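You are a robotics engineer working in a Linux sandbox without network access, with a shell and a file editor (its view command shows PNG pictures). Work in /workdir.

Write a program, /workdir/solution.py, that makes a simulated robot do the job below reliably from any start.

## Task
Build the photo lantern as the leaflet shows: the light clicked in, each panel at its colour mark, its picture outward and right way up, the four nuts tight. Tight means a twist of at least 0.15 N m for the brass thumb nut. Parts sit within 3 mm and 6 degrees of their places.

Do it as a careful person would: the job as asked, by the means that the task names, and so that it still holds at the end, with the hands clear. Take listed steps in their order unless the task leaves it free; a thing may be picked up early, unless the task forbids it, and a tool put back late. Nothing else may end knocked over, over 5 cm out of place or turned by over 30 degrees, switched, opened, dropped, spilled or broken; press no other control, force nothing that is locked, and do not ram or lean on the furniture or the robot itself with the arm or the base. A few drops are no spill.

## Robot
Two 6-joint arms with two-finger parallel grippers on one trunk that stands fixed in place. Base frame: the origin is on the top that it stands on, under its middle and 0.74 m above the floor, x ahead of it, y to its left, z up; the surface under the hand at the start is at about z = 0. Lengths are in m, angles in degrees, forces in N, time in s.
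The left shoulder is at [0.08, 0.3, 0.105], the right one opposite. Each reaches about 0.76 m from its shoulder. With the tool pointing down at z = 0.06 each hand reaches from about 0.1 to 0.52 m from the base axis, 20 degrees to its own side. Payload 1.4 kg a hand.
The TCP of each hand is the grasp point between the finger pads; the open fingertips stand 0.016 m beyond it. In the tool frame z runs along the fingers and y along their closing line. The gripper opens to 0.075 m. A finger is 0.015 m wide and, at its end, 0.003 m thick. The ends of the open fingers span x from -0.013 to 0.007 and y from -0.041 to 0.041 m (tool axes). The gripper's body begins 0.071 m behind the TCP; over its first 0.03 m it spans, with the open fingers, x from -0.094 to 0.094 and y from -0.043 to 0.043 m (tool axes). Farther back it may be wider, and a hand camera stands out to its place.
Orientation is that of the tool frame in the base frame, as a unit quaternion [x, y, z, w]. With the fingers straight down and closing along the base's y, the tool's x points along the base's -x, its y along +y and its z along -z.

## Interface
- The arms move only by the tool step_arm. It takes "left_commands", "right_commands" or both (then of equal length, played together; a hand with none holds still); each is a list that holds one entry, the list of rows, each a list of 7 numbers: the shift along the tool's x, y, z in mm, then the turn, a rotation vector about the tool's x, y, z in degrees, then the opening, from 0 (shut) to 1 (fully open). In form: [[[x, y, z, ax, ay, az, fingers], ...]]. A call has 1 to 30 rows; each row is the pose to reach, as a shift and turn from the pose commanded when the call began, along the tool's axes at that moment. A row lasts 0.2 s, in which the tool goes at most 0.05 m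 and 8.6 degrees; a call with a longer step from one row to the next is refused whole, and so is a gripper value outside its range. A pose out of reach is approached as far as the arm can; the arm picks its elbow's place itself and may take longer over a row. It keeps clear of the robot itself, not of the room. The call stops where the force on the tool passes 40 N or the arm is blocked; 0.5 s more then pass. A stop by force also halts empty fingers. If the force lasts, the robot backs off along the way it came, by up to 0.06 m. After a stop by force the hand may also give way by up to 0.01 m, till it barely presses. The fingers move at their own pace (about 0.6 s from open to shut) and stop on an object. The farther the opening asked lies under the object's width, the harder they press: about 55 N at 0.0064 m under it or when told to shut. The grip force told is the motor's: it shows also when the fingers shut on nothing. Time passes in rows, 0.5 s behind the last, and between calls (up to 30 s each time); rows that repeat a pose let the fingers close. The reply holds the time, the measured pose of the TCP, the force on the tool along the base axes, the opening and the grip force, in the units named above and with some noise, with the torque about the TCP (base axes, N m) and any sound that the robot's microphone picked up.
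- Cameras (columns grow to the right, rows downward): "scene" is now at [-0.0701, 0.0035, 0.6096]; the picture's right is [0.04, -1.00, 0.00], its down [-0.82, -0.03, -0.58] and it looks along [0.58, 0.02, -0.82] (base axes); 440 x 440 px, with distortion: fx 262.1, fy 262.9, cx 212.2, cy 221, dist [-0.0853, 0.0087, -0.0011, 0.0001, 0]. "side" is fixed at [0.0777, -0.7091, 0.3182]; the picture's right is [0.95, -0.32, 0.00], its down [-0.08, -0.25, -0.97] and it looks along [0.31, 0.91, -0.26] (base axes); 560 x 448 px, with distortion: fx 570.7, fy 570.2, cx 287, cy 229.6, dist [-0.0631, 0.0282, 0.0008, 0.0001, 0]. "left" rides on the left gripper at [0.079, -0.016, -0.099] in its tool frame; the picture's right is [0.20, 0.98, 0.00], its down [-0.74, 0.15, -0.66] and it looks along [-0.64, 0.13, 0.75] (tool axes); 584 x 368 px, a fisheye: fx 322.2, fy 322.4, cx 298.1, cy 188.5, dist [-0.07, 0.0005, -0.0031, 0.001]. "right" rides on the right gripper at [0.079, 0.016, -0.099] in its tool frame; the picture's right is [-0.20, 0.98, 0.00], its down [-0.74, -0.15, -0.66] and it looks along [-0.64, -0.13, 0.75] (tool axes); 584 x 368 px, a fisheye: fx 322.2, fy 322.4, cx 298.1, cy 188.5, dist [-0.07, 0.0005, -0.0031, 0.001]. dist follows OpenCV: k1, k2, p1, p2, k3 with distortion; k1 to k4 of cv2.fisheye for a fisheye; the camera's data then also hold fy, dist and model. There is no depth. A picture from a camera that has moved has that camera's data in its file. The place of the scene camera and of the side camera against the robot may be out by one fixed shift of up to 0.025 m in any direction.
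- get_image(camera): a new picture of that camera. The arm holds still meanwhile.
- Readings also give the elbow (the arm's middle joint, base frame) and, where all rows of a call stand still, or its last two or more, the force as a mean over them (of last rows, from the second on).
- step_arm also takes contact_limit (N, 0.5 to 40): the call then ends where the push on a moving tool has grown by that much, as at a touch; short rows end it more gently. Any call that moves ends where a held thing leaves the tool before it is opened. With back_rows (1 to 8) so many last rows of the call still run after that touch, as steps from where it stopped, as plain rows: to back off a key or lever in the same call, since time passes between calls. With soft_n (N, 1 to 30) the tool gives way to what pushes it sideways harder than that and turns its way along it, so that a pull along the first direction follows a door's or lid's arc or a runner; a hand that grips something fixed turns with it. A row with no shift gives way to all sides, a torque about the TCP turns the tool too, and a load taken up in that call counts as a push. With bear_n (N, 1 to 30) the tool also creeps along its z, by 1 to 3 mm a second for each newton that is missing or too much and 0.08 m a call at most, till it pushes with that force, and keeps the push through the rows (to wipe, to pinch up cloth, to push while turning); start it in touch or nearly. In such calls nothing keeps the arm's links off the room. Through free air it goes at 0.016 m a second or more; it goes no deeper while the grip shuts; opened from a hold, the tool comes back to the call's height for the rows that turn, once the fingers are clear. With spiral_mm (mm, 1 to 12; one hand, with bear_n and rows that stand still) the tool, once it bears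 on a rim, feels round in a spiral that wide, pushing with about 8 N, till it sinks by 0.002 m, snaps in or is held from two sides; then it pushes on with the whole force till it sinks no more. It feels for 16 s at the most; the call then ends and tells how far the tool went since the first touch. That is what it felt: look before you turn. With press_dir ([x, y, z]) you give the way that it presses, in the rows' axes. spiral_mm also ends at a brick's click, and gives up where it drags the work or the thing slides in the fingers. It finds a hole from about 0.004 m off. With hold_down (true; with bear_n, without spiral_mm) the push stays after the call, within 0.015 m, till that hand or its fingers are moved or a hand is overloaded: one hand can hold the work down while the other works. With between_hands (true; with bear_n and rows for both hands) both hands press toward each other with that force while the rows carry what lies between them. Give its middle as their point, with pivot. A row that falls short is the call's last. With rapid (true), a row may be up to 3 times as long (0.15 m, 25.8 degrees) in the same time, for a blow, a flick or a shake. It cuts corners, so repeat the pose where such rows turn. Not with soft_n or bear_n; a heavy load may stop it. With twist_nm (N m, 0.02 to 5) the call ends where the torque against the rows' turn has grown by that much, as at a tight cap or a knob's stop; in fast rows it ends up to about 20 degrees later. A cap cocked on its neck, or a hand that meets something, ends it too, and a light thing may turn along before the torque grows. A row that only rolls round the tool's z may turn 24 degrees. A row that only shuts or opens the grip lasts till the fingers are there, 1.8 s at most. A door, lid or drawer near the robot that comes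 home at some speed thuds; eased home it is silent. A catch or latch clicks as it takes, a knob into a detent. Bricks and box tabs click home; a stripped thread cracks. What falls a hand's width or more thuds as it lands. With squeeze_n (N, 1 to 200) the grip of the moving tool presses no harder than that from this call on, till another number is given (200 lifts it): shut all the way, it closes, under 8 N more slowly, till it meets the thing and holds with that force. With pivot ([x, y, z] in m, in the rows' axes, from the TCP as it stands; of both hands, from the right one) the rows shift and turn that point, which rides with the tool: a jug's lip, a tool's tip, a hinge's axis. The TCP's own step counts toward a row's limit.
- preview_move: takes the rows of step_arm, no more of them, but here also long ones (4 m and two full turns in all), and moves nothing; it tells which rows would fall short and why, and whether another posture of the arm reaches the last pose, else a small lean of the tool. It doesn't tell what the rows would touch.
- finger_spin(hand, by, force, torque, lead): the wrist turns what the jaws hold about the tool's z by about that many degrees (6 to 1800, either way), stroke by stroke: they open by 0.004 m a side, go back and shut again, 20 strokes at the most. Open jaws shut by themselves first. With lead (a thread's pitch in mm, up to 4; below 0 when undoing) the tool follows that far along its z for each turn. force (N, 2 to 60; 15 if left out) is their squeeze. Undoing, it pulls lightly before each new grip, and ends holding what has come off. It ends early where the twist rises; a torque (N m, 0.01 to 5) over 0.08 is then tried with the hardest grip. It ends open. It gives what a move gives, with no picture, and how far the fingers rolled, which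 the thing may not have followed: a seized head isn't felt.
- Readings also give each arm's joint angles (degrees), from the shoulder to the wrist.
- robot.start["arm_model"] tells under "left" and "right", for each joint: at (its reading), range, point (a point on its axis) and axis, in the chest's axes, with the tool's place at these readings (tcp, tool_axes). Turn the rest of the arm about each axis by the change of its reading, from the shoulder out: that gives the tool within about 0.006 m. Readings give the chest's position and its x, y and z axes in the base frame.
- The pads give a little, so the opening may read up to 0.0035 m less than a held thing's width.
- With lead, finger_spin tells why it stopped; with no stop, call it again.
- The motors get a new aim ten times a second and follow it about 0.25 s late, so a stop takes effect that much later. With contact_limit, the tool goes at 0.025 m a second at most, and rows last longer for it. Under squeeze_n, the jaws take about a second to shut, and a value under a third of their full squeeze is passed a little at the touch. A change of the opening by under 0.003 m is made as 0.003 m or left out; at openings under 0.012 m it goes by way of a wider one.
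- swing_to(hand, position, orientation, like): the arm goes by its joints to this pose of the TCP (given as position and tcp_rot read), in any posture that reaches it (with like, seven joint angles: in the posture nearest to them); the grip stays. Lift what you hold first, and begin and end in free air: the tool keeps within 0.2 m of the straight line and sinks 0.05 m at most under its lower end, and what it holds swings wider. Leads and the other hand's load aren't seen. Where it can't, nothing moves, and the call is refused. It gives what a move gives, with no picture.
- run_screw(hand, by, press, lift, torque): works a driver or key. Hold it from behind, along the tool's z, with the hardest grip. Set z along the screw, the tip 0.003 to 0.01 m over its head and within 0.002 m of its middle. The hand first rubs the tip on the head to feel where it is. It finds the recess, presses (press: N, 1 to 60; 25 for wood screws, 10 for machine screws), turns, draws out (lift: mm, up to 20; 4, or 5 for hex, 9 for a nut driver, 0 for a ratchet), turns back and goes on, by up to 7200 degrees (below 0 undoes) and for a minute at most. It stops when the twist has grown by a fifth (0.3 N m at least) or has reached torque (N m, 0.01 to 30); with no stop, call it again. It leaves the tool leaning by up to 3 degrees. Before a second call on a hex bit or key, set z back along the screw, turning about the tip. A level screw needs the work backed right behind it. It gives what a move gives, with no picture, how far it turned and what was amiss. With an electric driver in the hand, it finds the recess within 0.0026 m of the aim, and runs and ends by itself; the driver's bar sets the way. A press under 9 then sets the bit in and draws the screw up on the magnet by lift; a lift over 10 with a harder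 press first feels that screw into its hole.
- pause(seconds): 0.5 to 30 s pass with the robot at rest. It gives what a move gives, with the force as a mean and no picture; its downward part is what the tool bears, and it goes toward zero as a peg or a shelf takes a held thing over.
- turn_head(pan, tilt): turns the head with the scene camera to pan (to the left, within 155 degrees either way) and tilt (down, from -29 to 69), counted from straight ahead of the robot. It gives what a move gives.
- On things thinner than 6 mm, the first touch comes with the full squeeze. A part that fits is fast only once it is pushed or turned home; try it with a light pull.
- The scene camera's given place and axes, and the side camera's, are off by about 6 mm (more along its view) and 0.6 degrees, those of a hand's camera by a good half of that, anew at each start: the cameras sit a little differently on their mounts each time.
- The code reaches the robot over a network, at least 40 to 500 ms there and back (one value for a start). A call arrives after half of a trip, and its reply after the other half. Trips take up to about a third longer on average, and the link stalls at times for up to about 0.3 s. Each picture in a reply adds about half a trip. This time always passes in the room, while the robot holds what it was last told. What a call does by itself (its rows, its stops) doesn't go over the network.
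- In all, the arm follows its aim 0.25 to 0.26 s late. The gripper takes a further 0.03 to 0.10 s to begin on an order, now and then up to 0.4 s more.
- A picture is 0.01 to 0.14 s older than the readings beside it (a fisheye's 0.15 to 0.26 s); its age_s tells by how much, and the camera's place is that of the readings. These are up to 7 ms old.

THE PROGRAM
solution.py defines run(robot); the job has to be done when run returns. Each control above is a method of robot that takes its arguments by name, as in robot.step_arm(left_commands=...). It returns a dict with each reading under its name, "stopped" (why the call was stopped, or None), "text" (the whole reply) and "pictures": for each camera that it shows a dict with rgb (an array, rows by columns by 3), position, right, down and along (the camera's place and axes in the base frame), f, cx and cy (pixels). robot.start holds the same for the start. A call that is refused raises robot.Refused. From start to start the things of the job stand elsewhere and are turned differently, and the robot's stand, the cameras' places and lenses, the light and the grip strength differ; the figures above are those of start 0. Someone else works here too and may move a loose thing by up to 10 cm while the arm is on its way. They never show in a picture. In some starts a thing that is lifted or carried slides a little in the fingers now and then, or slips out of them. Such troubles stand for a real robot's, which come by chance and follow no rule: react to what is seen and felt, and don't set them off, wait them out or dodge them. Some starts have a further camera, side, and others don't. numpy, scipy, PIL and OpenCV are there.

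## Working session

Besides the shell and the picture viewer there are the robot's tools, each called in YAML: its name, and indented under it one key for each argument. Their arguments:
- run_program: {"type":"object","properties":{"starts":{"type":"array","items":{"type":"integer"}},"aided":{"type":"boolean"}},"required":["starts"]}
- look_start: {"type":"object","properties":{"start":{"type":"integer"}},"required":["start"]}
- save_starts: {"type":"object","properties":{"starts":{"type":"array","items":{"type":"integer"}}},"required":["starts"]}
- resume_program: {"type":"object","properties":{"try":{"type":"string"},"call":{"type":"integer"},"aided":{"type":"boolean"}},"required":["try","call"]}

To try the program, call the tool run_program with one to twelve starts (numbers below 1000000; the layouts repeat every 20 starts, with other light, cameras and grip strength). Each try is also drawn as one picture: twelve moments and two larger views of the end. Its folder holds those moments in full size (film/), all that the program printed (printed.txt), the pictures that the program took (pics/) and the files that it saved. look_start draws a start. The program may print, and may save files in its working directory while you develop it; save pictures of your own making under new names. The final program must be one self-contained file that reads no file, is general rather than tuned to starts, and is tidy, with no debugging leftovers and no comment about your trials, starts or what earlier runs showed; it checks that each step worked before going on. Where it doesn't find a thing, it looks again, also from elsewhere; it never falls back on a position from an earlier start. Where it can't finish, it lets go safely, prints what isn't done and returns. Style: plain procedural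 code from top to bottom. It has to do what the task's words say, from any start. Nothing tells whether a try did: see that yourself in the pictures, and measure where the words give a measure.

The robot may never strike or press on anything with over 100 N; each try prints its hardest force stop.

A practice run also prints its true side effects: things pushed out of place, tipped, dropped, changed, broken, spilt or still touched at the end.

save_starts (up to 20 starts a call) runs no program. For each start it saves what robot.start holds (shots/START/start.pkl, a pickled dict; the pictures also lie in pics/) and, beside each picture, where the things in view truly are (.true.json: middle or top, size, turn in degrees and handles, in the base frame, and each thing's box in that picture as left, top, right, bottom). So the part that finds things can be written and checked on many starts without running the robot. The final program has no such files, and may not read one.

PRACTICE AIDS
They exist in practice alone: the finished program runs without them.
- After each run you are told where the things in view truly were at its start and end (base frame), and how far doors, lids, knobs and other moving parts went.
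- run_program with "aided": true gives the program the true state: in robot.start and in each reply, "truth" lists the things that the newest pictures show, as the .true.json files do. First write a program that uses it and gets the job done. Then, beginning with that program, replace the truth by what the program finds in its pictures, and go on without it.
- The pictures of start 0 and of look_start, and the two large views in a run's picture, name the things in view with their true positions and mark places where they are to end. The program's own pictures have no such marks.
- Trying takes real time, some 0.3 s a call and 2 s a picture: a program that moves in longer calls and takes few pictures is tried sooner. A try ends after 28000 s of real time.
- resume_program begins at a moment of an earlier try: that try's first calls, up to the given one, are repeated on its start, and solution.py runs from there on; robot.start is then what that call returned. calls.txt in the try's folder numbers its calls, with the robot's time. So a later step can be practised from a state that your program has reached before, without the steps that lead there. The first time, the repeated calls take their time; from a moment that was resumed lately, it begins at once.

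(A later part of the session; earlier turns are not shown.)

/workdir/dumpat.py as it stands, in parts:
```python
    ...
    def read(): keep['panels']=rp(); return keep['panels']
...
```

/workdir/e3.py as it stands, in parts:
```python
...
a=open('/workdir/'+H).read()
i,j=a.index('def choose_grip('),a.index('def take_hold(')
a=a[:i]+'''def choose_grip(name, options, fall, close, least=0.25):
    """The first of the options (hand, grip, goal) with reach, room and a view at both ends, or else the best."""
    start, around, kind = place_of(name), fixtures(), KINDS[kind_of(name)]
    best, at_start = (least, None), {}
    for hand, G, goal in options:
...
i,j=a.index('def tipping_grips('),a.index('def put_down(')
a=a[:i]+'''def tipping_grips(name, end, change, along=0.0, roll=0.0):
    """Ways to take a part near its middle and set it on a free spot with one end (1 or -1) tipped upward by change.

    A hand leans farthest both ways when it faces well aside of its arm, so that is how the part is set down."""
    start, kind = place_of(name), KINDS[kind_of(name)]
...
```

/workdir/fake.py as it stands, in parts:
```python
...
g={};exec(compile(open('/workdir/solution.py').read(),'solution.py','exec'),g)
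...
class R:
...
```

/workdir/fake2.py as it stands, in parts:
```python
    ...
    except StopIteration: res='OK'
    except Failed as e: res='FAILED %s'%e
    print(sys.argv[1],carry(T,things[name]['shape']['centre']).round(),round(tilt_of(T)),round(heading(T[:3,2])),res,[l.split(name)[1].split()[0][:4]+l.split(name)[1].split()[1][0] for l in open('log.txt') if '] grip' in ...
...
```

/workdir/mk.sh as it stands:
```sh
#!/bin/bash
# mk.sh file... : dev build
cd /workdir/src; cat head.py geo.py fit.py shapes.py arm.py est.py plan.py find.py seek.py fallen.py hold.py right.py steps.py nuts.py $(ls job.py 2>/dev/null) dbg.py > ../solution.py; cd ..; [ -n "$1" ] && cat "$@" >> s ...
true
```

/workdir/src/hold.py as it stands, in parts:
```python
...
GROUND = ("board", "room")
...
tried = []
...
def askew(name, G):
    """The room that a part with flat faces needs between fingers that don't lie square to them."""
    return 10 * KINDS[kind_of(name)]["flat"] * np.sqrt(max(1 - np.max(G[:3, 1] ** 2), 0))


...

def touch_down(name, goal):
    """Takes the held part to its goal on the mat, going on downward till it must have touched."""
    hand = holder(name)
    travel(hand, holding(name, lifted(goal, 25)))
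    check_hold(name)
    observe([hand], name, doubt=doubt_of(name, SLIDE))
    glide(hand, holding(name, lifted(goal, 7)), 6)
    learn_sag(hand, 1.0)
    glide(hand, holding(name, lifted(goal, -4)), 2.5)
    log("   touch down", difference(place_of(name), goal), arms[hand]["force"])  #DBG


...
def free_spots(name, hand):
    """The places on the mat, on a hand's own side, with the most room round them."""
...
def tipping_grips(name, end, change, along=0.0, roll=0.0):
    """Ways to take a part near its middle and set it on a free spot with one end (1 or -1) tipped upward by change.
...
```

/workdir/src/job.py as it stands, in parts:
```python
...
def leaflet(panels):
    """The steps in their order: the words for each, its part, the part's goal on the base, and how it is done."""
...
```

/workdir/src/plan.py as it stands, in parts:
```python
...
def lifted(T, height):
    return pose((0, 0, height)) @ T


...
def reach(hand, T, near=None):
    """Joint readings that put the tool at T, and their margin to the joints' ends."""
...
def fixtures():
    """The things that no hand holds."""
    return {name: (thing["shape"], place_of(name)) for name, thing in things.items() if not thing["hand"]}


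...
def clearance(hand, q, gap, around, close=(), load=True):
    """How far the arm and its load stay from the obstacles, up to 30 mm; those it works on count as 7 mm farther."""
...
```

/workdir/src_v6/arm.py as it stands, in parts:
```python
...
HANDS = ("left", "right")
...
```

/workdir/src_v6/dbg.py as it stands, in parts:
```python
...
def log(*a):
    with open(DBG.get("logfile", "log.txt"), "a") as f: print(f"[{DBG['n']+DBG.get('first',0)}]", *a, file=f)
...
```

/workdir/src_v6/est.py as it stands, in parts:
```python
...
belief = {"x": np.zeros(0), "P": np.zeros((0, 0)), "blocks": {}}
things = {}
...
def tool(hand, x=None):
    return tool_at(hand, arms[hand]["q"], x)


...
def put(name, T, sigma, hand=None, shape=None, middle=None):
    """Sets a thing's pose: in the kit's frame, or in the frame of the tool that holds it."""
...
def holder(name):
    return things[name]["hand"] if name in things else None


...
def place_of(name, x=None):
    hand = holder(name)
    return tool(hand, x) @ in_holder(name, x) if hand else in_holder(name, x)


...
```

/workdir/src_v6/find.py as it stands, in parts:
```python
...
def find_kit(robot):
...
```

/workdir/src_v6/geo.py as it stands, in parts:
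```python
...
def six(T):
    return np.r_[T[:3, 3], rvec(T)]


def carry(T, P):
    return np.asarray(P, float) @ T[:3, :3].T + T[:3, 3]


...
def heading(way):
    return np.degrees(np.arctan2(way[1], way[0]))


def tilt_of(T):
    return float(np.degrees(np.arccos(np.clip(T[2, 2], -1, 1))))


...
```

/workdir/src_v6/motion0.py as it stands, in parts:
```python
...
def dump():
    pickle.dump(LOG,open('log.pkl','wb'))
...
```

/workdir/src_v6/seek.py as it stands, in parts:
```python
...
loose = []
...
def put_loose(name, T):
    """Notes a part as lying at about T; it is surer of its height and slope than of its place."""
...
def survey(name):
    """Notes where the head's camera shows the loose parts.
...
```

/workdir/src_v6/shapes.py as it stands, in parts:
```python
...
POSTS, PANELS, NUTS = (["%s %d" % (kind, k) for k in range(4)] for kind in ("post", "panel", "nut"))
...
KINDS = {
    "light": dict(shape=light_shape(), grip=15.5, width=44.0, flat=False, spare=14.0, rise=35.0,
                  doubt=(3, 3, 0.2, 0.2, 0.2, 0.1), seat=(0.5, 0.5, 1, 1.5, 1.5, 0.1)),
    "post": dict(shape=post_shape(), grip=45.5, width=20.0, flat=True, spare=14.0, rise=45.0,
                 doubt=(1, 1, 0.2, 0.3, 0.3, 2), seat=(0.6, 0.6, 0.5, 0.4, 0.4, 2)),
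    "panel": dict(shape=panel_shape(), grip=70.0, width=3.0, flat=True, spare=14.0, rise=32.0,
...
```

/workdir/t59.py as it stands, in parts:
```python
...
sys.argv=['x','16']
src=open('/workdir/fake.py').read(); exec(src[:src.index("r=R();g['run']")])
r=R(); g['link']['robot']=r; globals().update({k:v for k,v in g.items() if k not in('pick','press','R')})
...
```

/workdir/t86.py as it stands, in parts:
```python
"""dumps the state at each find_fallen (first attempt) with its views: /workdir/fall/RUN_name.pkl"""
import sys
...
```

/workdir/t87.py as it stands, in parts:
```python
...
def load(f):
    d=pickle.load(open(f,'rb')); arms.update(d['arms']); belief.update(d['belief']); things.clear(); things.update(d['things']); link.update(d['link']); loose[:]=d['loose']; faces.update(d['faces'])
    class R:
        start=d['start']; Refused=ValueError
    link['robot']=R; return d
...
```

```bash
cd /workdir && cat fake.py | head -70; cat src/seek.py
```

```text
"""dry run of solution.py on an arm with plain deadband and static pictures (checks reach and syntax)"""
import sys,pickle,numpy as np,os,json
g={};exec(compile(open('/workdir/solution.py').read(),'solution.py','exec'),g)
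st=pickle.load(open(f'/workdir/shots/{sys.argv[1]}/start.pkl','rb'))
os.makedirs('/tmp/f'+sys.argv[1]+'',exist_ok=True);os.chdir('/tmp/f'+sys.argv[1]+'');open('log.txt','w')
class R:
    start=st;Refused=ValueError
    def __init__(s): s.T={h:g['read_pose'](st,h) for h in g['HANDS']};s.op={h:.075 for h in s.T};s.t=0;s.w={};s.q={};s.a={};s.n=0
    def Q(s,h):
        if h not in s.q:s.q[h]=g['arms'][h]['at'].copy();s.a[h]=s.q[h].copy()
        return s.q[h]
    def rep(s):
        r=dict(stopped=None,text='heard: snap' if g['DBG'].get('pressed') else '',time=s.t);s.n+=1
        for h in s.T:
            q=s.Q(h);T=g['chain'](h,q)[0]
            r.update({h+'_position':T[:3,3]/1000,h+'_tcp_rot':g['Rotation'].from_matrix(T[:3,:3]).as_quat(),h+'_joint angles':np.insert(q,2,0),h+'_opening':s.op[h],h+'_contact_force':[0,0,0],h+'_gripper_force':0,h+'_ft_torque':[0,0,.5*(s.n%9==0)]})
        return r
    def pause(s,**k):return s.rep()
    def preview_move(s,**k):
        assert len(list(k.values())[0][0])<=30;s.n+=1;return dict(text='every row is in reach')
    def step_arm(s,**k):
        s.fast=getattr(s,'fast',0)+bool(k.get('rapid'))
        for h in s.T:
            if h+'_commands' in k:
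                s.last=h
                s.Q(h);rows=np.array(k[h+'_commands'][0]);s.t+=len(rows)*.2+.5
                for row in rows:
                    s.a[h]=g['solve'](h,lambda q:g['chain'](h,q)[0],s.T[h]@g['nudge'](row),s.a[h])[0]
                    s.q[h]=np.clip(s.q[h],s.a[h]-g['FRICTION'],s.a[h]+g['FRICTION'])
                    s.op[h]=row[6]*.075 if row[6]>0 else g['DBG'].get('width',0)/1000
                s.T[h]=s.T[h]@g['nudge'](rows[-1]);assert len(rows)<=30 and np.linalg.norm(np.diff(np.vstack([np.zeros(7),rows]),axis=0)[:,3:6],axis=1).max()<(25 if k.get('rapid') else 8.6)
        return s.rep()
    def get_image(s,camera):
        s.n+=1;p=dict(st['pictures'][camera])
        if camera=='scene':return dict(pictures={camera:p})
        C=g['chain'](camera,s.Q(camera))[0]@g['arms'][camera]['mount']
        p.update(position=C[:3,3]/1000,right=C[:3,0],down=C[:3,1],along=C[:3,2]);return dict(pictures={camera:p})
st['truth']=json.load(open(f'/workdir/shots/{sys.argv[1]}/pics/000_scene.true.json'))['things']
b=[o for o in st['truth'] if o['name']=='lantern base'][0]['centre']
g['spot_base']=lambda p:True;g['sight']=lambda *a,**k:1.0;g['match']=lambda *a:(1.0,None);g['kit_in_scene']=lambda p:g['pose']((b[0]*1000,b[1]*1000,0));g['DBG']['fake']=True
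pick=g['pick']
def p2(hand,name,G):g['DBG']['width']=g['KINDS'][name.split()[0]]['width'];return pick(hand,name,G)
pr=g['press']
def press(*a):g['DBG']['pressed']=1;return pr(*a)
g['press']=press
g['pick']=p2
sv=g['spots_in']
def spots(pic,T,f,*a):
    r=sv(pic,T,f,*a)
    if f!='nut':return r
    tr=[g['carry'](g['from_robot'](),np.array(o['centre'])*1000) for o in st['truth'] if 'nut' in o['name']]
    r=[x for x in r if min(np.hypot(*(x[:2]-t[:2])) for t in tr)<15];n=sum(k.startswith('nut') and g['place_of'](k)[2,3]>90 for k in g['things']);r.sort(key=lambda x:x[1]);return r[n:]
g['spots_in']=spots
r=R();g['run'](r);print('time',round(r.t),'calls',r.n);print(''.join(l for l in open('log.txt') if not any(w in l for w in('survey','  [',' [ ','stroke','scene','TEXT','home','lower','arrived','sank','held at','route','fingers','calibrated')) or 'grip' in l)[-int(sys.argv[2]) if len(sys.argv)>2 else -1200:])
# ---------------------------------------------------------------- finding the loose parts

# The parts that have no known place, as the pins and the stands are for the posts and the panels.
loose = []
# For each panel, the looks of its picture as it stood in its stand.
faces = {}
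CELL, MAP_HEIGHT = 2.0, 16.0
MAP = np.stack(np.meshgrid(np.arange(-260, 240, CELL), np.arange(-470, 471, CELL), indexing="ij"), -1)


def table_map(pic, T):
    """A picture with the kit at T in its camera, redrawn as a map of the table: red, green and blue."""
    image = sample(pic["rgb"], project(pic, carry(T, np.dstack([MAP, np.full(MAP.shape[:2], MAP_HEIGHT)]))))
    return cv2.split(image.astype(np.float32) + 6)


def shifted(image, x, y):
    return sample(image, np.indices(image.shape).transpose(1, 2, 0)[..., ::-1] + np.array([y, x]) / CELL)


def blob_score(image, radius, around):
    """How far round spots stand out from nearly all their surroundings."""
    outside = np.sort([shifted(cv2.GaussianBlur(image, (0, 0), 1.2), x, y) for x, y in ring(0, 0, around, 10)], 0)
    return cv2.GaussianBlur(image, (0, 0), radius / CELL / 2) - outside[-3]


def nut_score(red, green, blue):
    brass = (green - blue) / (green + blue) * np.clip((red / green - 1) * 8, 0, 1) * np.clip(green / red * 5 - 2, 0, 1)
    return blob_score(brass, 9, 20) / 0.16, 0 * red


def light_score(red, green, blue):
    white = np.log(np.minimum(green, blue))
    return blob_score(np.maximum(white, np.median(white[90:200, 80:390])), 17, 33) / 0.3, 0 * red


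def roof_score(red, green, blue):
    """How well a brown square, at its best turn, stands out along its rim."""
    brown = cv2.GaussianBlur(np.minimum((red - green) / (red + green), (green - blue) / (green + blue)), (0, 0), 1)
    scores = []
    for yaw in range(0, 90, 5):
        rim = [(R @ (54, y), R @ (66, y)) for R in (turn(yaw + k * 90)[:2, :2] for k in range(4)) for y in (-45, 0, 45)]
        total = sum(np.clip((shifted(brown, *a) - shifted(brown, *b)) / 0.05, -0.5, 1) for a, b in rim)
        scores.append(cv2.GaussianBlur(total / 7, (0, 0), 1.5))
    return np.max(scores, 0), np.argmax(scores, 0) * 5.0


# For each kind of loose part: its score, the height of what is seen of it, and its least distance to another.
LOOKS = {"roof": (roof_score, 6, 90), "light": (light_score, 19, 40), "nut": (nut_score, 13, 21)}
# The other ways in which the round parts can rest: their slope, and the height of their middle.
RESTS = {"light": ((180, 14), (90, 22), (45, 22)), "nut": ((180, 7), (90, 11.4), (52.5, 10.9))}


def ground_at(kind, x, y, margin=0.0):
    """The height of what a kind of part would lie on: the table, the mat, the base or the roof."""
    middle = {"roof": MAT_TOP, "nut": MAT_TOP if "roof" in loose else ROOF_TOP}.get(kind, BASE_TOP)
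    on_mat = (abs(x - 22.2) < 135 + margin) & (abs(y) < 320 + margin)
    return np.where(np.maximum(abs(x), abs(y)) < 60 + margin, middle, MAT_TOP * on_mat)[()]


def ways_to_lie(kind, x, y, yaw):
    """The poses in which a part seen at x, y can rest, the usual one first."""
    lies = [pose(R=turn(yaw))]
    if kind == "post":
        lies += [pose((0, 0, 10), turn(yaw) @ rot((0, 90, 0))) @ pose((0, 0, -POST_HEIGHT / 2))]
    if kind in RESTS:
        lies += [pose((0, 0, height), turn(way) @ rot((0, slope, 0))) @ pose((0, 0, -10))
                 for slope, height in RESTS[kind] for way in range(0, 360 if slope < 180 else 1, 30)]
    levels = dict.fromkeys(ground_at(kind, x, y, margin) for margin in ((20,) if kind == "roof" else (0, 8, -8)))
    return [pose((x, y, z)) @ lie for lie in lies for z in levels]


def put_loose(name, T):
    """Notes a part as lying at about T; it is surer of its height and slope than of its place."""
    kind = kind_of(name)
    shape = KINDS[kind]["shape"]
    middle = shape["centre"] if KINDS[kind]["flat"] else (0, 0, 5 if kind == "roof" else 10)
    x, y, _ = carry(T, middle)
    uneven = ground_at(kind, x, y, shape["radius"] / 2) != ground_at(kind, x, y, -shape["radius"] / 2)
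    slope = 4 if uneven or KINDS[kind]["flat"] and tilt_of(T) > 25 else 0.4
    spin = 3 if kind in ("roof", "post", "panel") else 10 if abs(T[2, 2]) < 0.8 else 0.1
    put(name, T, along_axes(T, (4, 4, slope / 2, slope, slope, spin)), None, shape, middle)


def known_in(T):
    return {name: (thing["shape"], T @ place_of(name)) for name, thing in things.items() if name not in BOUNDS}


def spots_in(pic, T, kind):
    """The places (x, y, turn, score) at which a kind of part seems to lie, the likeliest first."""
    score_of, height, apart = LOOKS[kind]
    score, yaw = score_of(*table_map(pic, T))
    known, eye = known_in(T), inv(T)[:3, 3]
    twins = [part for name, part in known.items() if kind_of(name) == kind]
    spots = []
    while score.max() > 1 and len(spots) < 8:
        cell = np.unravel_index(score.argmax(), score.shape)
        way = (*MAP[cell], MAP_HEIGHT) - eye
        for level in (ROOF_TOP, BASE_TOP, MAT_TOP, 0):
            point = eye + way * (level + height - eye[2]) / way[2]
            if ground_at(kind, *point[:2], 3) >= level:
                break
        around = carry(T, np.c_[ring(*point[:2], height / 2, 8), np.full(8, point[2])])
        shown = in_picture(pic, project(pic, around))
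        shown &= ~hidden(around, all_but(known), margin=1) & ~hidden(around * 2, twins, margin=3)
        if shown.sum() > 3 and room_at(point[None], "room") > 0 and room_at(point[None], "robot") > -20:
            spots.append(np.r_[point[:2], yaw[cell], score[cell]])
        score[np.linalg.norm(MAP - MAP[cell], axis=2) < apart] = 0
    log("   spots", kind, np.array(spots[:5])[:, [0, 1, 3]].round(1).tolist() if spots else "")  #DBG
    return spots


def overview():
    """Swings both arms aside and takes a picture with the head's camera; gives it with the kit's pose in it."""
    for hand in HANDS:
        rest(hand, 40)
    pic = dict(link["robot"].get_image(camera="scene")["pictures"]["scene"])
    return pic, align_scene(pic)


def survey(name):
    """Notes where the head's camera shows the loose parts.

    Gives the picture, the kit's pose in it, and the likely spots for the named part."""
    pic, T = overview()
    names = [part for part in dict.fromkeys([name, *loose]) if kind_of(part) in LOOKS]
    for part in names:
        things.pop(part, None)
    spots = {}
    for kind in LOOKS:
        sought = [part for part in names if kind_of(part) == kind]
        spots[kind] = spots_in(pic, T, kind) if sought else []
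        for part, spot in zip(sought, spots[kind]):
            put_loose(part, ways_to_lie(kind, *spot[:3])[0])
    return pic, T, spots.get(kind_of(name))


def inspect(name, poses, least=0.55):
    """Looks closely whether a part lies in one of these poses, and notes the first unless another fits clearly better.

    No other part may be taken for it."""
    put_loose(name, poses[0])
    shape = things[name]["shape"]
    target = carry(poses[0], shape["centre"])
    for hand in nearest_hands(target):
        rest(other(hand))
        if not go_and_watch(hand, target, [name], (), np.array([135, 165, 205, 255, 315]) + shape["radius"]):
            continue
        pic = look(hand)
        sight([pic], "board")
        blockers = all_but(blockers_for(hand), name)
        shares = []
        DBG["mute"] = True  #DBG
        for T in poses:
            put_loose(name, T)
            shares.append(match([(pic, blockers)], name)[0])
        DBG["mute"] = False  #DBG
        best = 0 if shares[0] > max(shares) - (0.04 if tried else 0.08) else np.argmax(shares)
        log("   inspect", name, best, shares[0], np.sort(shares)[::-1][:4])  #DBG
        put_loose(name, poses[best])
        if max(shares) > least and sight([pic], name, doubt_of(name, (2, 2, 3, 8, 8, 1))):
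            middle = carry(place_of(name), [shape["centre"]])
            return all(room_at(middle, part) > 0 for part in things if part not in (name, *loose, *BOUNDS))
        put_loose(name, poses[0])
    return False


def view_from(hand, target, aside=0.0):
    """A picture of the table round target from a hand's camera, with the kit's pose in it; None if out of reach."""
    rest(other(hand))
    for lean, away in ((12, 270), (25, 290), (40, 310), (55, 330)):
        try:
            travel(hand, view_pose(hand, target, facing(bearing(hand, target) + aside, lean), away), OPEN)
        except Failed:
            continue
        pic = look(hand)
        sight([pic], "board")
        return pic, inv(tool(hand) @ mount_of(hand))


def find_loose(name):
    """Finds the light, the roof or a nut with the head's camera, or else with the hands' from all round."""
    kind, looked_at = kind_of(name), []
    for target in (None, None, None, (-60, -170), (-60, 170), (70, -130), (70, 130), (-30, -330), (-30, 330),
                   (-140, 0), (0, 0), None):
        if target is None:
            spots = survey(name)[2]
        else:
            things.pop(name, None)
            view = view_from(nearest_hands(target)[0], np.array([*target, MAT_TOP]))
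            spots = spots_in(*view, kind) if view else []
        spots = [spot for spot in spots if all(np.hypot(*(spot - each)[:2]) > 10 for each in looked_at)]
        for spot in spots[:2 if target else 1]:
            looked_at.append(spot)
            for part in loose:
                if kind_of(part) == kind and part in things and np.hypot(*(place_of(part)[:2, 3] - spot[:2])) < 12:
                    del things[part]
            if inspect(name, ways_to_lie(kind, *spot[:3])):
                return True
    return False


def face_in(pic, T, blockers):
    """The pixels of a grid on the picture of a panel at T in the camera, and which of them are in view."""
    points = carry(T, [(1.5, y, z) for z in np.arange(6, 83, 2) for y in np.arange(-32, 33, 2)])
    uv = project(pic, points)
    return uv[None], in_picture(pic, uv) & ~hidden(points, blockers, margin=2, skip=3) & (inv(T)[0, 3] > 0.3 * np.linalg.norm(T[:3, 3]))


def pattern_of(pic, uv):
    """The detail of a panel's picture, without the shading across it."""
    light = np.log(sample(colours(pic), uv)[0, :, 0] + 0.01).reshape(39, 33)
    return (cv2.GaussianBlur(light, (0, 0), 0.8) - cv2.GaussianBlur(light, (0, 0), 5)).ravel()


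def read_panels():
    """Looks at the panels in their stands, tells them apart by colour, and keeps how each picture looks upright."""
    counts = np.zeros((len(PANELS), len(SIDES)))
    for n, target in enumerate([(60, -152, 60), (60, -260, 60), None, (60, -206, 90)]):
        view = overview() if target is None else view_from("right", np.array(target))
        if view:
            pic, T = view
            masks = colour_masks(pic)
            for k, name in enumerate(PANELS):
                if target and sight([pic], name):
                    T = inv(tool("right") @ mount_of("right"))
                parts = blockers_for("right") if target else known_in(T)
                uv, shown = face_in(pic, parts[name][1], all_but(parts, name))
                counts[k] += [sample(masks[colour], uv)[0, shown].sum() for colour in SIDES]
                faces.setdefault(name, []).append((pattern_of(pic, uv), shown))
        shares = counts / (counts.sum(1, keepdims=True) + 50)
        log("panel colours", shares.ravel(), [f[-1][1].mean().round(2) for f in faces.values()])  #DBG
        colours_found = linear_sum_assignment(-shares)[1]
        if n and np.sort(shares[range(len(PANELS)), colours_found])[1] > 0.55:
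            return {list(SIDES)[k]: name for k, name in zip(colours_found, PANELS)}
    raise Failed("the panels' colours couldn't be told apart")
```

```bash
cd /workdir && cat > fake3.py <<'EOF'
"""fake3.py layout dump...: dry runs of the step for the dumped fallen posts"""
import sys,time
src=open('/workdir/fake.py').read(); exec(src[:src.index("r=R();g['run']")])
r=R(); g['link']['robot']=r; globals().update({k:v for k,v in g.items() if k not in('pick','press','R')})
find_kit(r); loose.extend(['light','roof',*NUTS]); survey('light')
import copy; keep=copy.deepcopy((arms,belief,things,r.T,r.q,r.a))
def insp(name,poses,least=0):
    T=place_of(name); put_loose(name,min(poses,key=lambda P:-abs(P[:3,2]@T[:3,2])+abs(P[2,3]-T[2,3])/99)); return True
g['inspect']=insp
td=g['touch_down']
def td2(name,goal):
    try: td(name,goal); log('  TD ok',carry(goal,things[name]['shape']['centre']).round(),round(tilt_of(goal)),round(heading(goal[:3,2])),tool(holder(name))[:3,2])
    except Failed as e: log('  TD',e,six(goal).round()); raise
g['touch_down']=td2
def stop(*a,**k): raise StopIteration
g['sink']=stop
for f in sys.argv[2:]:
    c=copy.deepcopy(keep); [(d.clear(),d.update(e)) for d,e in zip((arms,belief,things,r.T,r.q,r.a),c)]; tried.clear(); open('log.txt','w')
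    d=pickle.load(open('/workdir/fall/'+f,'rb')); name=d['name']; T=pickle.load(open('/tmp/P_'+f,'rb'))[0]
    mine=copy.deepcopy((belief,things)); belief.update(d['belief']); things.clear(); things.update(d['things'])
    poses={n:place_of(n) for n in things if n in POSTS or n in('light',)}
    belief.clear(); belief.update(mine[0]); things.clear(); things.update(mine[1])
    for n,P in poses.items(): put(n,P,np.ones(6))
    _,_,goal,fit_=[s for s in leaflet({}) if s[1]==name][0]
    put_loose(name,T); t=time.time()
    try: fit_(name,goal)
    except StopIteration: res='OK'
    except Failed as e: res='FAILED %s'%e
    print(f[:-4],carry(T,things[name]['shape']['centre']).round(),round(tilt_of(T)),round(heading(T[:3,2])),res,[l.split(name)[1].split()[0][:4]+l.split(name)[1].split()[1][0] for l in open('log.txt') if '] grip' in l],'%.0fs'%(time.time()-t),flush=True)
    if os.environ.get('V'): print(''.join(l for l in open('log.txt') if 'TD' in l or '] grip' in l))
EOF
./mk.sh; export OMP_NUM_THREADS=1
(for s in 12 15 16 18; do python3 fake3.py $s $(cd fall; ls 023_start${s}_post*); done) > /tmp/a.txt 2>&1 &
(for s in 19 3 7 9; do python3 fake3.py $s $(cd fall; ls 023_start${s}_post*); done; python3 fake3.py 13 027_start113_post2.pkl) > /tmp/b.txt 2>&1; wait; cat /tmp/a.txt /tmp/b.txt
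```

```text
023_start12_post1 [77. 83. 55.] 0 12 OK ['1.0l'] 3s
023_start12_post2 [123.  87.  21.] 91 -20 OK ['0.94l', '1.0l', '1.0l'] 11s
023_start15_post2 [122. 128.  20.] 90 -7 OK ['1.0r', '1.0r', '1.0r'] 14s
023_start16_post1 [ 54. -29.  72.] 5 -94 OK ['0.44r'] 5s
023_start16_post2 [ 82. 150.  20.] 90 -82 OK ['0.64r', '1.0r', '1.0r'] 11s
023_start18_post1 [137. 116.  20.] 91 49 OK ['0.70r', '0.86l', '1.0r'] 16s
023_start19_post1 [ 36. 142.  21.] 90 104 OK ['0.34r', '1.0r', '1.0r'] 12s
023_start3_post1 [177.  50.  12.] 90 -91 FAILED no way was found to hold the post 1 [] 4s
023_start7_post2 [125. 105.  19.] 92 -14 FAILED the post 2 couldn't be stood upright ['0.68r', '1.0r', '1.0r', '1.0r', '1.0r', '1.0r'] 21s
023_start9_post1 [ 92. 216.  55.] 23 5 FAILED no way was found to hold the post 1 [] 1s
023_start9_post2 [123.  94.  19.] 90 -3 OK ['0.46r', '1.0r', '1.0l'] 12s
027_start113_post2 [82. 44. 23.] 91 -72 FAILED no way was found to hold the post 2 [] 0s
```

```bash
cd /workdir && export OMP_NUM_THREADS=1; V=1 python3 fake3.py 7 023_start7_post2.pkl; cat src/plan.py | sed -n 1,150p
```

```text
023_start7_post2 [125. 105.  19.] 92 -14 FAILED the post 2 couldn't be stood upright ['0.68r', '1.0r', '1.0r', '1.0r', '1.0r', '1.0r'] 21s
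[0] grip post 2 0.688572447415863 right fingers [ 0.23  0.21 -0.95] [8.3  2.32 9.9 ]
[0]   TD ok [ -25. -220.   22.] 90 -76 [ 0.05 -0.2  -0.98]
[0] grip post 2 1.0 right fingers [ 0.05 -0.2  -0.98] [-10.75   0.    45.9 ]
[0]   TD ok [ -25. -220.   20.] 90 -76 [ 0.05 -0.2  -0.98]
[0] grip post 2 1.0 right fingers [ 0.11 -0.43 -0.9 ] [-10.27   0.    64.01]
[0]   TD ok [ -25. -220.   20.] 90 -76 [ 0.1  -0.43 -0.9 ]
[0] grip post 2 1.0 right fingers [-0.  0. -1.] [-10.8   0.   27.5]
[0]   TD ok [ -25. -185.   20.] 90 -85 [-0.  0. -1.]
[0] grip post 2 1.0 right fingers [-0.  0. -1.] [-10.8   0.   27.5]
[0]   TD ok [ -25. -185.   20.] 90 -85 [-0. -0. -1.]
[0] grip post 2 1.0 right fingers [-0.02  0.17 -0.98] [-10.59   0.    12.77]
[0]   TD ok [ -25. -185.   20.] 90 -85 [-0.02  0.17 -0.99]

# ---------------------------------------------------------------- reach, clearance and routes

def facing(yaw, lean=0.0, spin=0.0):
    """Fingers leaning from straight down toward the bearing yaw, then turned by spin about themselves."""
    return turn(yaw) @ rot((0, -lean, 0)) @ turn(spin) @ rot((0, 180, 0))


def lifted(T, height):
    return pose((0, 0, height)) @ T


def foot_of(hand):
    return carry(from_robot(), arms[hand]["points"][0])


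def bearing(hand, point):
    """Bearing of a point of the kit's frame from an arm's foot."""
    return heading(np.array(point[:2]) - foot_of(hand)[:2])


def nearest_hands(point):
    return sorted(HANDS, key=lambda hand: np.linalg.norm(foot_of(hand)[:2] - point[:2]))


def reach(hand, T, near=None):
    """Joint readings that put the tool at T, and their margin to the joints' ends."""
    plain = inv(from_robot()) @ T
    if near is None:
        ahead = heading(carry(plain, (-44, 0, -170)) - arms[hand]["points"][0])
        spin = wrap(np.degrees(np.arctan2(-plain[0, 1], plain[1, 1])) - ahead)
        guess = (-SIDE_OF[hand] * ahead, 15, 85, 60, 90, SIDE_OF[hand] * spin)
        near, margin = solve(hand, lambda q: chain(hand, q)[0], plain, guess)
        if margin < -12:
            return near, margin
    return solve(hand, lambda q: tool_at(hand, q), T, near)


def need(hand, T, near=None):
    q, margin = reach(hand, T, arms[hand]["goal"] if near is None else near)
    if margin < 0:
        raise Failed("a pose is out of the %s arm's reach" % hand)
    return q


def obstacles(hand, later=()):
    """All that an arm can run into: by name the things that it doesn't hold, by number the other arm's parts.

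    The other arm counts where it is and in its later postures."""
    parts = {name: (thing["shape"], place_of(name)) for name, thing in things.items() if thing["hand"] != hand}
    arm = arms[other(hand)]
    parts.update(enumerate(part for q in (arm["q"], *later) for part in arm_parts(other(hand), q, arm["jaws"])))
    return parts


def fixtures():
    """The things that no hand holds."""
    return {name: (thing["shape"], place_of(name)) for name, thing in things.items() if not thing["hand"]}


def distance(points, shape):
    return min((points @ planes[:, :3].T + planes[:, 3]).max(1).min() for planes in shape["solids"])


def room_at(points, name):
    """How far points of the kit's frame stay from a thing."""
    return distance(carry(inv(place_of(name)), points), things[name]["shape"])


def clearance(hand, q, gap, around, close=(), load=True):
    """How far the arm and its load stay from the obstacles, up to 30 mm; those it works on count as 7 mm farther."""
    moving = arm_parts(hand, q, gap)
    moving += [(thing["shape"], moving[0][1] @ in_holder(name))
               for name, thing in things.items() if load and thing["hand"] == hand]
    carried = np.arange(len(moving)) >= 8
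    centres = np.array([carry(T, shape["centre"]) for shape, T in moving])
    radii = np.array([shape["radius"] for shape, _ in moving])
    upper_arm = carry(from_robot(), np.linspace(*chain(hand, q)[1][1:3], 8))
    least = min(30, distance(carry(inv(moving[0][1]), upper_arm), CAMERAS[hand]) - 36)
    for name, (shape, T) in around.items():
        back = inv(T)
        extra = 7 if name in close else 0 if isinstance(name, str) else -30 if shape is JOINT else -12
        local = carry(back, centres)
        bounds = np.min([(local @ planes[:, :3].T + planes[:, 3]).max(1) for planes in shape["solids"]], 0) - radii
        extra += 30 * ((name == "robot") & carried)
        for k in np.nonzero(bounds + extra < least)[0]:
            part, between = moving[k][0], back @ moving[k][1]
            least = min(least, extra[k] + distance(carry(between, part["points"]), shape),
                        extra[k] + distance(carry(inv(between), shape["points"]), part))
    return least


def joint_path(hand, q0, q1):
    ends = difference(chain(hand, q1)[0], chain(hand, q0)[0])
    n = int(max(np.linalg.norm(ends[:3]) / 26, np.linalg.norm(ends[3:]) / 6.5, np.abs(q1 - q0).max() / 6)) + 1
    return list(np.linspace(q0, q1, n + 1)[1:])


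def straight_path(hand, T, step=12.0, start=None):
    q = arms[hand]["goal"] if start is None else start
    T0 = tool_at(hand, q)
    way = difference(T, T0)
    n = int(max(np.linalg.norm(way[:3]) / step, np.linalg.norm(way[3:]) / 6)) + 1
    path = []
    for k in range(1, n + 1):
        q = need(hand, pose(T0[:3, 3] + way[:3] * k / n, rot(way[3:] * k / n) @ T0[:3, :3]), q)
        path.append(q)
    return path


def glide(hand, T, step=12.0, jaws=None):
    """To T in a straight line, by so many mm a row."""
    follow(hand, straight_path(hand, T, step), jaws)


def rest_joints(hand):
    foot = foot_of(hand)
    return reach(hand, pose((foot[0] + 235, foot[1], 250), facing(0, 28)))[0]


def raised(hand, q):
    """Postures above q and back toward the arm's foot, leaning as far forward as the wrist needs for their height."""
    T = tool_at(hand, q)
    ahead = turn(bearing(hand, T[:3, 3]))
    found = []
    for back, height in ((0, 30), (0, 75), (0, 130), (50, 40), (90, 110)):
        for lean in (0, 10, 22, 36):
            R = ahead @ rot((0, -lean, 0)) @ ahead.T @ T[:3, :3]
            above, margin = reach(hand, pose(T[:3, 3] + ahead @ (-back, 0, height), R), q)
            if margin > 1:
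                found.append(above)
                break
    return found


def draw_off(hand, rise, jaws=None):
    """Lifts a hand straight up; it leans forward where the wrist needs that."""
    T = tool(hand)
    ahead = turn(bearing(hand, T[:3, 3]))
    path = [arms[hand]["goal"]]
    lean = 0.0
    for height in np.linspace(0, rise, int(rise / 8) + 2)[1:]:
        for lean in lean + np.arange(5) * 2.0:
            R = ahead @ rot((0, -lean, 0)) @ ahead.T @ T[:3, :3]
            q, margin = reach(hand, pose(T[:3, 3] + (0, 0, height), R), path[-1])
            if margin > 0.5:
                path.append(q)
                break
    follow(hand, path[1:] or path, jaws)
```

```bash
cd /workdir && sed -n 1,202p src/shapes.py
```

```text
# ---------------------------------------------------------------- the kit and the gripper

# The kit's frame has its origin on the table under the middle of the base, and x toward the leaflet.
SIDES = {"green": 0, "blue": 90, "red": 180, "yellow": 270}
RODS = rect(0, 0, 45, 45)
PINS = rect(93, 185, 31, 35)
STANDS = rect(60.5, -206, 33, 54)
MAT_TOP, FLOOR, BASE_TOP, RING_TOP, ROD_TOP = 10.0, 22.0, 25.3, 29.25, 126.0
LIGHT_SEAT, POST_TOP, ROOF_TOP = 26.5, 113.0, 118.0
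POSTS, PANELS, NUTS = (["%s %d" % (kind, k) for k in range(4)] for kind in ("post", "panel", "nut"))
POST_HEIGHT, PANEL_HEIGHT, NUT_HEIGHT, NUT_WIDTH, ROOF_PLATE = 91.0, 87.7, 17.0, 22.9, 5.0
# A finger from its tip back: z, x of its sloping edge, y of its pad and y of its back.
FINGER_PROFILE = np.array([(14.7, -5.5, -0.15, 2.8), (0.5, -18.7, 0, 5.3), (-12.5, -30.4, 0.75, 7.65),
                           (-29.5, -46.1, 1.85, 14.75), (-44.5, -60, 2.8, 21)])
FINGER_FRONT = 5.5


def board_shape():
    shape = new_shape()
    add_outline(shape, rect(22.2, 0, 132.7, 317.5), MAT_TOP, DARK, 15)
    add_outline(shape, rect(0, 0, 67.9, 67.9), 17.9, DARK, 7, FAR)
    add_outline(shape, rect(0, 0, 67.9, 67.9), MAT_TOP, DARK, 7, NEAR)
    add_block(shape, rect(0, 0, 67.9, 67.9), MAT_TOP, 17.9)
    add_block(shape, rect(22, 0, 135, 320), 0, MAT_TOP - 0.3)
    for x, y in STANDS:
        add_block(shape, rect(x, y, 8, 30), MAT_TOP, 24)
    for x, y in PINS:
        add_block(shape, rect(x, y, 2, 2), MAT_TOP, 28)
    return shape


def room_shape():
    """The table, and the space that the leaflet takes behind the board."""
    shape = new_shape()
    add_block(shape, rect(0, 0, 900, 900), -30, -0.5)
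    add_solid(shape, [(x, y, z) for x, z in ((174, 0), (310, 300), (480, 0)) for y in (-300, 300)])
    return shape


def robot_shape():
    """In the robot's frame: the space round its feet and its mast that it keeps its hands out of."""
    shape = new_shape()
    for y, radius, height in ((300, 80, 140), (-300, 80, 140), (0, 48, 600)):
        add_block(shape, ring(60 * abs(y) / 300, y, radius, 12), 0, height)
    return shape


def base_shape(roofed=False):
    """Under the roof little is seen of it but the ends of its rods, which then get more edges."""
    shape = new_shape()
    for colour, yaw in SIDES.items():
        add_outline(shape, rect(55.4, 0, 5.45, 23.9) @ turn(yaw)[:2, :2].T, 26.3, TINTS[colour])
    add_outline(shape, rect(0, 0, 59.55, 59.55), BASE_TOP, WARM, 7, FAR)
    add_block(shape, rect(0, 0, 59.55, 59.55), MAT_TOP, BASE_TOP - 0.5)
    add_circle(shape, 0, 0, RING_TOP, 26.15, COOL, 24, FAR)
    add_circle(shape, 0, 0, BASE_TOP, 26.15, COOL, 24, NEAR)
    add_circle(shape, 0, 0, RING_TOP, 22.2, WARM, 24, NEAR)
    add_circle(shape, 0, 0, BASE_TOP, 22.2, WARM, 24, FAR)
    for x, y in RODS:
        add_barrel(shape, x, y, BASE_TOP, 112, 2, thin=True)
        add_barrel(shape, x, y, 112, ROD_TOP - 1, 2, thin=True)
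        if roofed:
            add_circle(shape, x, y, ROD_TOP, 1.5, ANY, 8, FAR)
            add_circle(shape, x, y, ROOF_TOP, 2.1, ANY, 10, NEAR)
            shape["barrels"] += [(x, y, z, z + 3, 2.1, ANY, False) for z in np.arange(117.5, 123.1, 0.8)]
    return shape


def light_shape():
    """Like every part, it has its origin in the middle of its foot."""
    shape = new_shape()
    add_circle(shape, 0, 0, 15.2, 21.95, ANY, 28)
    add_circle(shape, 0, 0, 0, 21.95, ANY, 28)
    add_barrel(shape, 0, 0, 0, 15.2, 21.95)
    add_circle(shape, 0, 0, 20.1, 17.5, ANY, 16, NEAR)
    add_block(shape, ring(0, 0, 17), 15.2, 19.3)
    shape["domes"].append((19.5, 17.2, 3.0))
    return shape


def post_shape():
    """Its corners are bevelled, and each face has a dark slot."""
    shape = new_shape()
    top = np.array([0, 0, POST_HEIGHT])
    quarter = np.array([(10, 2.3, 0), (10, 9.3, 0), (9.3, 10, 0), (2.3, 10, 0), (2.3, 6.1, 0), (-2.3, 6.1, 0)])
    corners = []
    for R in map(turn, (0, 90, 180, 270)):
        points = quarter @ R.T
        corners += [points[1, :2], points[2, :2]]
        for k in (0, 2, 4):
            inward = unit(np.cross((0, 0, 1), points[k + 1] - points[k]))
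            add_line(shape, points[k] + top, points[k + 1] + top, inward, ANY, 3, margin=0.4)
            if k < 4:
                add_line(shape, points[k], points[k + 1], (0, 0, 1), ANY, 3)
        for k, face in ((1, (1, 0, 0)), (1, (0.7, 0.7, 0)), (2, (0.7, 0.7, 0)), (2, (0, 1, 0))):
            add_line(shape, points[k], points[k] + top, -R @ face, ANY, 7, FAR)
        for y in (2.3, -2.3):
            add_line(shape, R @ (10, y, 0), R @ (10, y, 0) + top, R @ (0, -np.sign(y), 0), DARK, 9)
    add_circle(shape, 0, 0, POST_HEIGHT, 2.8, DARK, 8)
    add_block(shape, corners, 0, POST_HEIGHT)
    return shape


def panel_shape():
    """Its picture faces along x."""
    shape = new_shape()
    add_box(shape, rect(0, 0, 1.45, 38.4), 0, PANEL_HEIGHT, ANY, 5)
    return shape


def roof_shape():
    shape = new_shape()
    add_box(shape, rect(0, 0, 59.7, 59.7), 0, ROOF_PLATE, ANY, 8)
    for x, y in RODS:
        add_circle(shape, x, y, ROOF_PLATE, 3.3, ANY, 10)
    add_outline(shape, rect(0, 0, 29, 29), ROOF_PLATE, ANY, 10)
    add_solid(shape, [(*c, ROOF_PLATE) for c in rect(0, 0, 28.5, 28.5)] + [(*c, 15) for c in rect(0, 0, 5, 5)])
    for z, r, side in ((36.1, 6.9, BOTH), (33.2, 9.95, BOTH), (23.3, 9.95, NEAR)):
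        add_circle(shape, 0, 0, z, r, ANY, 12, side)
    add_barrel(shape, 0, 0, 23.3, 33.2, 9.95)
    add_block(shape, ring(0, 0, 6.5, 8), 15, 36)
    return shape


def nut_shape():
    shape = new_shape()
    for z, r in ((NUT_HEIGHT, 11.45), (7.1, 11.45), (0, 6.0)):
        add_circle(shape, 0, 0, z, r, ANY, 24 if r > 10 else 14)
    for z in (0, NUT_HEIGHT):
        add_circle(shape, 0, 0, z, 2.7, DARK, 8)
    add_barrel(shape, 0, 0, 7.1, NUT_HEIGHT, 11.45)
    add_barrel(shape, 0, 0, 0, 7.1, 6.0)
    return shape


# For each kind of part: its shape; the height of its grip and its width there; whether it has flat faces there;
# how much wider the fingers open for it and from how high they come down; and the doubt of its pose (mm, degrees)
# where it lies and where it belongs.
KINDS = {
    "light": dict(shape=light_shape(), grip=15.5, width=44.0, flat=False, spare=14.0, rise=35.0,
                  doubt=(3, 3, 0.2, 0.2, 0.2, 0.1), seat=(0.5, 0.5, 1, 1.5, 1.5, 0.1)),
    "post": dict(shape=post_shape(), grip=45.5, width=20.0, flat=True, spare=14.0, rise=45.0,
                 doubt=(1, 1, 0.2, 0.3, 0.3, 2), seat=(0.6, 0.6, 0.5, 0.4, 0.4, 2)),
    "panel": dict(shape=panel_shape(), grip=70.0, width=3.0, flat=True, spare=14.0, rise=32.0,
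                  doubt=(1, 1.5, 0.2, 0.2, 1.5, 1), seat=(0.5, 0.6, 1, 0.2, 0.3, 0.5)),
    "roof": dict(shape=roof_shape(), grip=29.0, width=20.0, flat=False, spare=14.0, rise=35.0,
                 doubt=(2, 2, 1, 1, 1, 2), seat=(0.8, 0.8, 1, 0.5, 0.5, 0.8)),
    "nut": dict(shape=nut_shape(), grip=12.0, width=NUT_WIDTH, flat=False, spare=10.0, rise=30.0,
                doubt=(2, 2, 0.3, 0.3, 0.3, 1), seat=(0.5, 0.5, 1.5, 0.7, 0.7, 0.1))}


def kind_of(name):
    return name.split()[0]


def open_fingers_shape(gap):
    """The silhouettes of both fingers, as a hand's own camera sees them when they are open."""
    shape = new_shape()
    for side in (1, -1):
        inner = [(x, side * (gap / 2 + pad), z) for z, x, pad, _ in FINGER_PROFILE[:4]]
        outer = [(FINGER_FRONT, side * (gap / 2 + back), z) for z, _, _, back in FINGER_PROFILE]
        for chain_of_points, way in ((inner, side), (outer, -side)):
            for a, b in zip(chain_of_points, chain_of_points[1:]):
                add_line(shape, a, b, (0, way, 0), ANY, 3.5)
        tip = (FINGER_FRONT, inner[0][1], inner[0][2])
        add_line(shape, tip, inner[0], (0, 0, -1), ANY, 3)
        add_line(shape, tip, outer[0], (0, 0, -1))
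    return shape


def finger_shape(side):
    """In the tool's axes, with its pad at y = 0."""
    shape = new_shape()
    rows = [*FINGER_PROFILE, (-50, -94, 3, 24), (-62, -94, 3, 25)]
    for part in (rows[:3], rows[2:5], rows[4:]):
        add_solid(shape, [(x, side * y, z) for z, far, pad, back in part
                          for x in (FINGER_FRONT, far) for y in (pad, back)])
    return shape


def wrist_shape():
    shape = new_shape()
    add_block(shape, rect(-44, 0, 50, 43), -87, -61)
    add_block(shape, ring(-44, 0, 32, 8), -200, -87)
    return shape


def camera_shape(y):
    shape = new_shape()
    add_solid(shape, [(x, y * k + dy, z) for x, k in ((-15, 0), (75, 1)) for dy in (-8, 8) for z in (-121, -108)])
    add_solid(shape, [(x, y + dy, z) for x, z in ((63, -113), (85, -93), (106, -113), (85, -134)) for dy in (-18, 18)])
    return shape


def joint_shape():
    """A ball that holds a joint's motor or a length of the forearm."""
    shape = new_shape()
    add_solid(shape, [(*c, z) for z, r in ((-48, 20), (-20, 50), (20, 50), (48, 20)) for c in ring(0, 0, r, 8)])
    shape["points"] = shape["points"][::6]
    return shape
```

```bash
cd /workdir && export OMP_NUM_THREADS=1 && sed -e 's/^    put_loose(name,T); t=time.time()/    put_loose(name,T); t=time.time(); exec(open("\/tmp\/probe.py").read()); continue/' fake3.py > /tmp/fake3p.py && cat > /tmp/probe.py <<'EOF'
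print(f, six(T).round(), {h:[s[:2] for s in free_spots(name,h)] for h in HANDS})
around=fixtures(); kind=KINDS['post']; seen={}
for way in [(1, tilt_of(T) - 90, along, roll) for roll in (0, 15, -15, 30, -30) for along in (0, 20, -20, 36, -36)]:
    for hand,G,goal in tipping_grips(name,*way):
        key=(hand,G.tobytes())
        if key in seen: continue
        q,m=reach(hand,T@G); gap=kind['width']+12+askew(name,G)
        cl={k:clearance(hand,q,gap,{k:v},(name,*GROUND),False) for k,v in around.items()} if m>0 else {}
        q2,m2=reach(hand,lifted(T@G,45))
        seen[key]=(min([m/5,m2/5]+[c/9 for c in cl.values()]),hand,way[2:],round(m),round(m2),(T@G)[:3,2].round(2),{k:round(c) for k,c in cl.items() if c<9})
for v in sorted(seen.values(),key=lambda v:-v[0])[:6]: print('  ',round(v[0],2),*v[1:])
EOF
python3 /tmp/fake3p.py 13 027_start113_post2.pkl; python3 /tmp/fake3p.py 3 023_start3_post1.pkl; grep -n "BOUNDS\s*=" src/*.py; sed -n 150,268p src/plan.py
```

```text
027_start113_post2.pkl [ 68.  87.  24.  77.  51. -24.] {'left': [], 'right': []}
023_start3_post1.pkl [178.  95.  12.  48. -94.  93.] {'left': [], 'right': [array([ -80., -185.]), array([ -55., -220.]), array([ -25., -220.])]}
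   -0.58 right (36, 30) -3 -3 [ 0.46  0.43 -0.78] {}
   -0.59 right (36, 30) 40 31 [ 0.5  -0.01 -0.87] {'board': 5, 'room': -5}
   -0.62 right (20, 30) 36 26 [ 0.5  -0.01 -0.87] {'board': 6, 'room': -6}
   -0.65 right (0, 30) 30 17 [ 0.5  -0.01 -0.87] {'board': 6, 'room': -6, 'post 3': -3}
   -0.66 right (36, 30) 55 46 [ 0.5   0.17 -0.85] {'board': 5, 'room': -6, 'panel 0': 1}
   -0.69 right (20, 30) 53 44 [ 0.5   0.17 -0.85] {'board': 5, 'room': -6}
src/est.py:7:BOUNDS = ("room", "robot")

def route(hand, goal, gap):
    """The shortest way to the joint angles goal, by a few postures between, that keeps clear of everything."""
    around = obstacles(hand)
    starts, ends = [arms[hand]["goal"], *raised(hand, arms[hand]["goal"])], [goal, *raised(hand, goal)]
    nodes = starts + ends + [rest_joints(hand)]
    last, rest = len(starts), len(nodes) - 1
    limits = [(tool_at(hand, q)[:3, 3], clearance(hand, q, gap, around) - 1.5) for q in (starts[0], goal)]
    if limits[1][1] < -3:
        raise Failed("the %s arm has no room at its goal" % hand)

    @cache
    def slack_of(a, b, growth):
        """The room that is lacking from one posture to another, where more is wanted the farther from both ends."""
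        slack = 0.0
        for q in np.linspace(nodes[a], nodes[b], 2 * len(joint_path(hand, nodes[a], nodes[b])) + 1)[1:]:
            point = tool_at(hand, q)[:3, 3]
            wanted = min(18, *(room + growth * np.linalg.norm(point - end) for end, room in limits))
            slack = min(slack, clearance(hand, q, gap, around) - wanted)
            if slack < -6:
                break
        return slack

    ways = [list(dict.fromkeys([0, a, *middle, b, last])) for a in range(last) for b in range(last, rest)
            for middle in ((), (rest,))]
    ways.sort(key=lambda way: sum(np.linalg.norm(nodes[a] - nodes[b]) + 4 for a, b in zip(way, way[1:])))
    barred = []
    for (growth, least), way in product(((0.12, 0), (0.12, -3), (0.12, -6), (0.03, -3)), ways):
        legs = list(zip(way, way[1:]))
        if way not in barred and len(barred) < 10 and all(slack_of(a, b, growth) >= least for a, b in legs):
            log("   route", hand, way, growth, least)  #DBG
            path = [q for a, b in legs for q in joint_path(hand, nodes[a], nodes[b]) + [nodes[b]]]
            if not falls_short(hand, path[::-(len(path) // 30 + 1)][::-1], gap):
                return path
            barred.append(way)
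    raise Failed("the %s arm found no free way" % hand)


def load_of(hand):
    return [name for name in things if holder(name) == hand]


def come_clear(hand):
    """Lifts a hand straight up for as long as it, or what it holds, is within something."""
    around = {name: part for name, part in fixtures().items() if name not in BOUNDS}
    for _ in range(6):
        if clearance(hand, arms[hand]["goal"], arms[hand]["gap"], around) < min(
                0, clearance(hand, arms[hand]["goal"], arms[hand]["gap"], {})):
            log("   come clear", hand)  #DBG
            draw_off(hand, 20)


def travel(hand, goal, jaws=None, make_way=True):
    """Through free air to a pose or to joint angles; the other arm is parked first if it is in the way."""
    if np.ndim(goal) == 2:
        goal = need(hand, goal, reach(hand, goal)[0])
    come_clear(hand)
    gap = arms[hand]["gap"] if jaws is None else jaws
    try:
        path = route(hand, goal, gap)
    except Failed:
        if not make_way or load_of(other(hand)):
            raise
        log("   make way", hand)  #DBG
        rest(other(hand), 40, False)
        path = route(hand, goal, gap)
    follow(hand, path, jaws)
    learn_sag(hand)


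def rest(hand, aside=0.0, make_way=True):
    """Parks an arm high up, swung outward by at least so many degrees."""
    q = rest_joints(hand)
    q[0] = min(q[0] - aside, arms[hand]["goal"][0]) if np.abs(arms[hand]["goal"] - q)[1:].max() < 3 else q[0] - aside
    if np.abs(arms[hand]["goal"] - q).max() > 3:
        travel(hand, q, None, make_way)


def view_pose(hand, target, R, away, below=14.0, aside=0.0):
    """Tool pose with the axes R whose camera sees target so far away, and so many degrees off its axis."""
    way = rot((below, aside, 0)) @ (0, 0, 1)
    return pose(np.array(target, float) - R @ carry(mount_of(hand), way * away), R)


def in_view(hand, q, name):
    """The points of a thing's edges, in the kit's frame, that a hand's camera would see from the joint angles q."""
    parts = blockers_for(hand, q)
    shape, T = parts[name]
    seen = visible_pieces(link["robot"].start["pictures"][hand], shape, T, all_but(parts, name))
    return carry(tool_at(hand, q) @ mount_of(hand) @ T, seen[:, :3])


def go_and_watch(hand, target, names, later=(), distances=(170, 205, 240, 280, 330)):
    """Takes an empty hand to where its camera sees most of the named things near the point target.

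    Where it can't face them, it looks past them."""
    around = obstacles(hand, later)
    yaws = bearing(hand, target) + np.array([0, 30, -30, 60, -60])
    for asides in ((0,), (-30, 30)):
        views = []
        for aside, yaw, lean in product(asides, yaws, (14, 28, 42, 55, 66)):
            for away in distances:
                q, margin = reach(hand, view_pose(hand, target, facing(yaw, lean), away, 12, aside))
                if margin < 2 or clearance(hand, q, OPEN, around) < 16:
                    continue
                offs = [np.linalg.norm(in_view(hand, q, name) - target, axis=1) for name in names]
                shown = np.array([0.5 + (1 / (1 + (off / 40) ** 2)).sum() for off in offs])
                if len(offs[0]) >= 16:
                    views.append((-(150 / away) ** 2 * shown.prod() ** (1.5 / len(names)), yaw, lean, away, aside, q))
                break
        for view in sorted(views, key=lambda view: view[0])[:5]:
            log("   watch", hand, names, np.array(view[:5]))  #DBG
            with suppress(Failed):
                travel(hand, view[-1], OPEN, False)
                return True
    log("   NO VIEW", hand, names)  #DBG
    return False
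```

```bash
cd /workdir && python3 -c "
import cv2,numpy as np
ims=[cv2.imread(f'shots/{k}/pics/000_scene.png') for k in (13,3,7,9,0,16)]
ims=[cv2.resize(i[40:330],None,fx=1.25,fy=1.25,interpolation=cv2.INTER_CUBIC) for i in ims]
cv2.imwrite('view/a.png',np.vstack([np.hstack(ims[:3]),np.hstack(ims[3:])]))"
```

```text
(no output)
```

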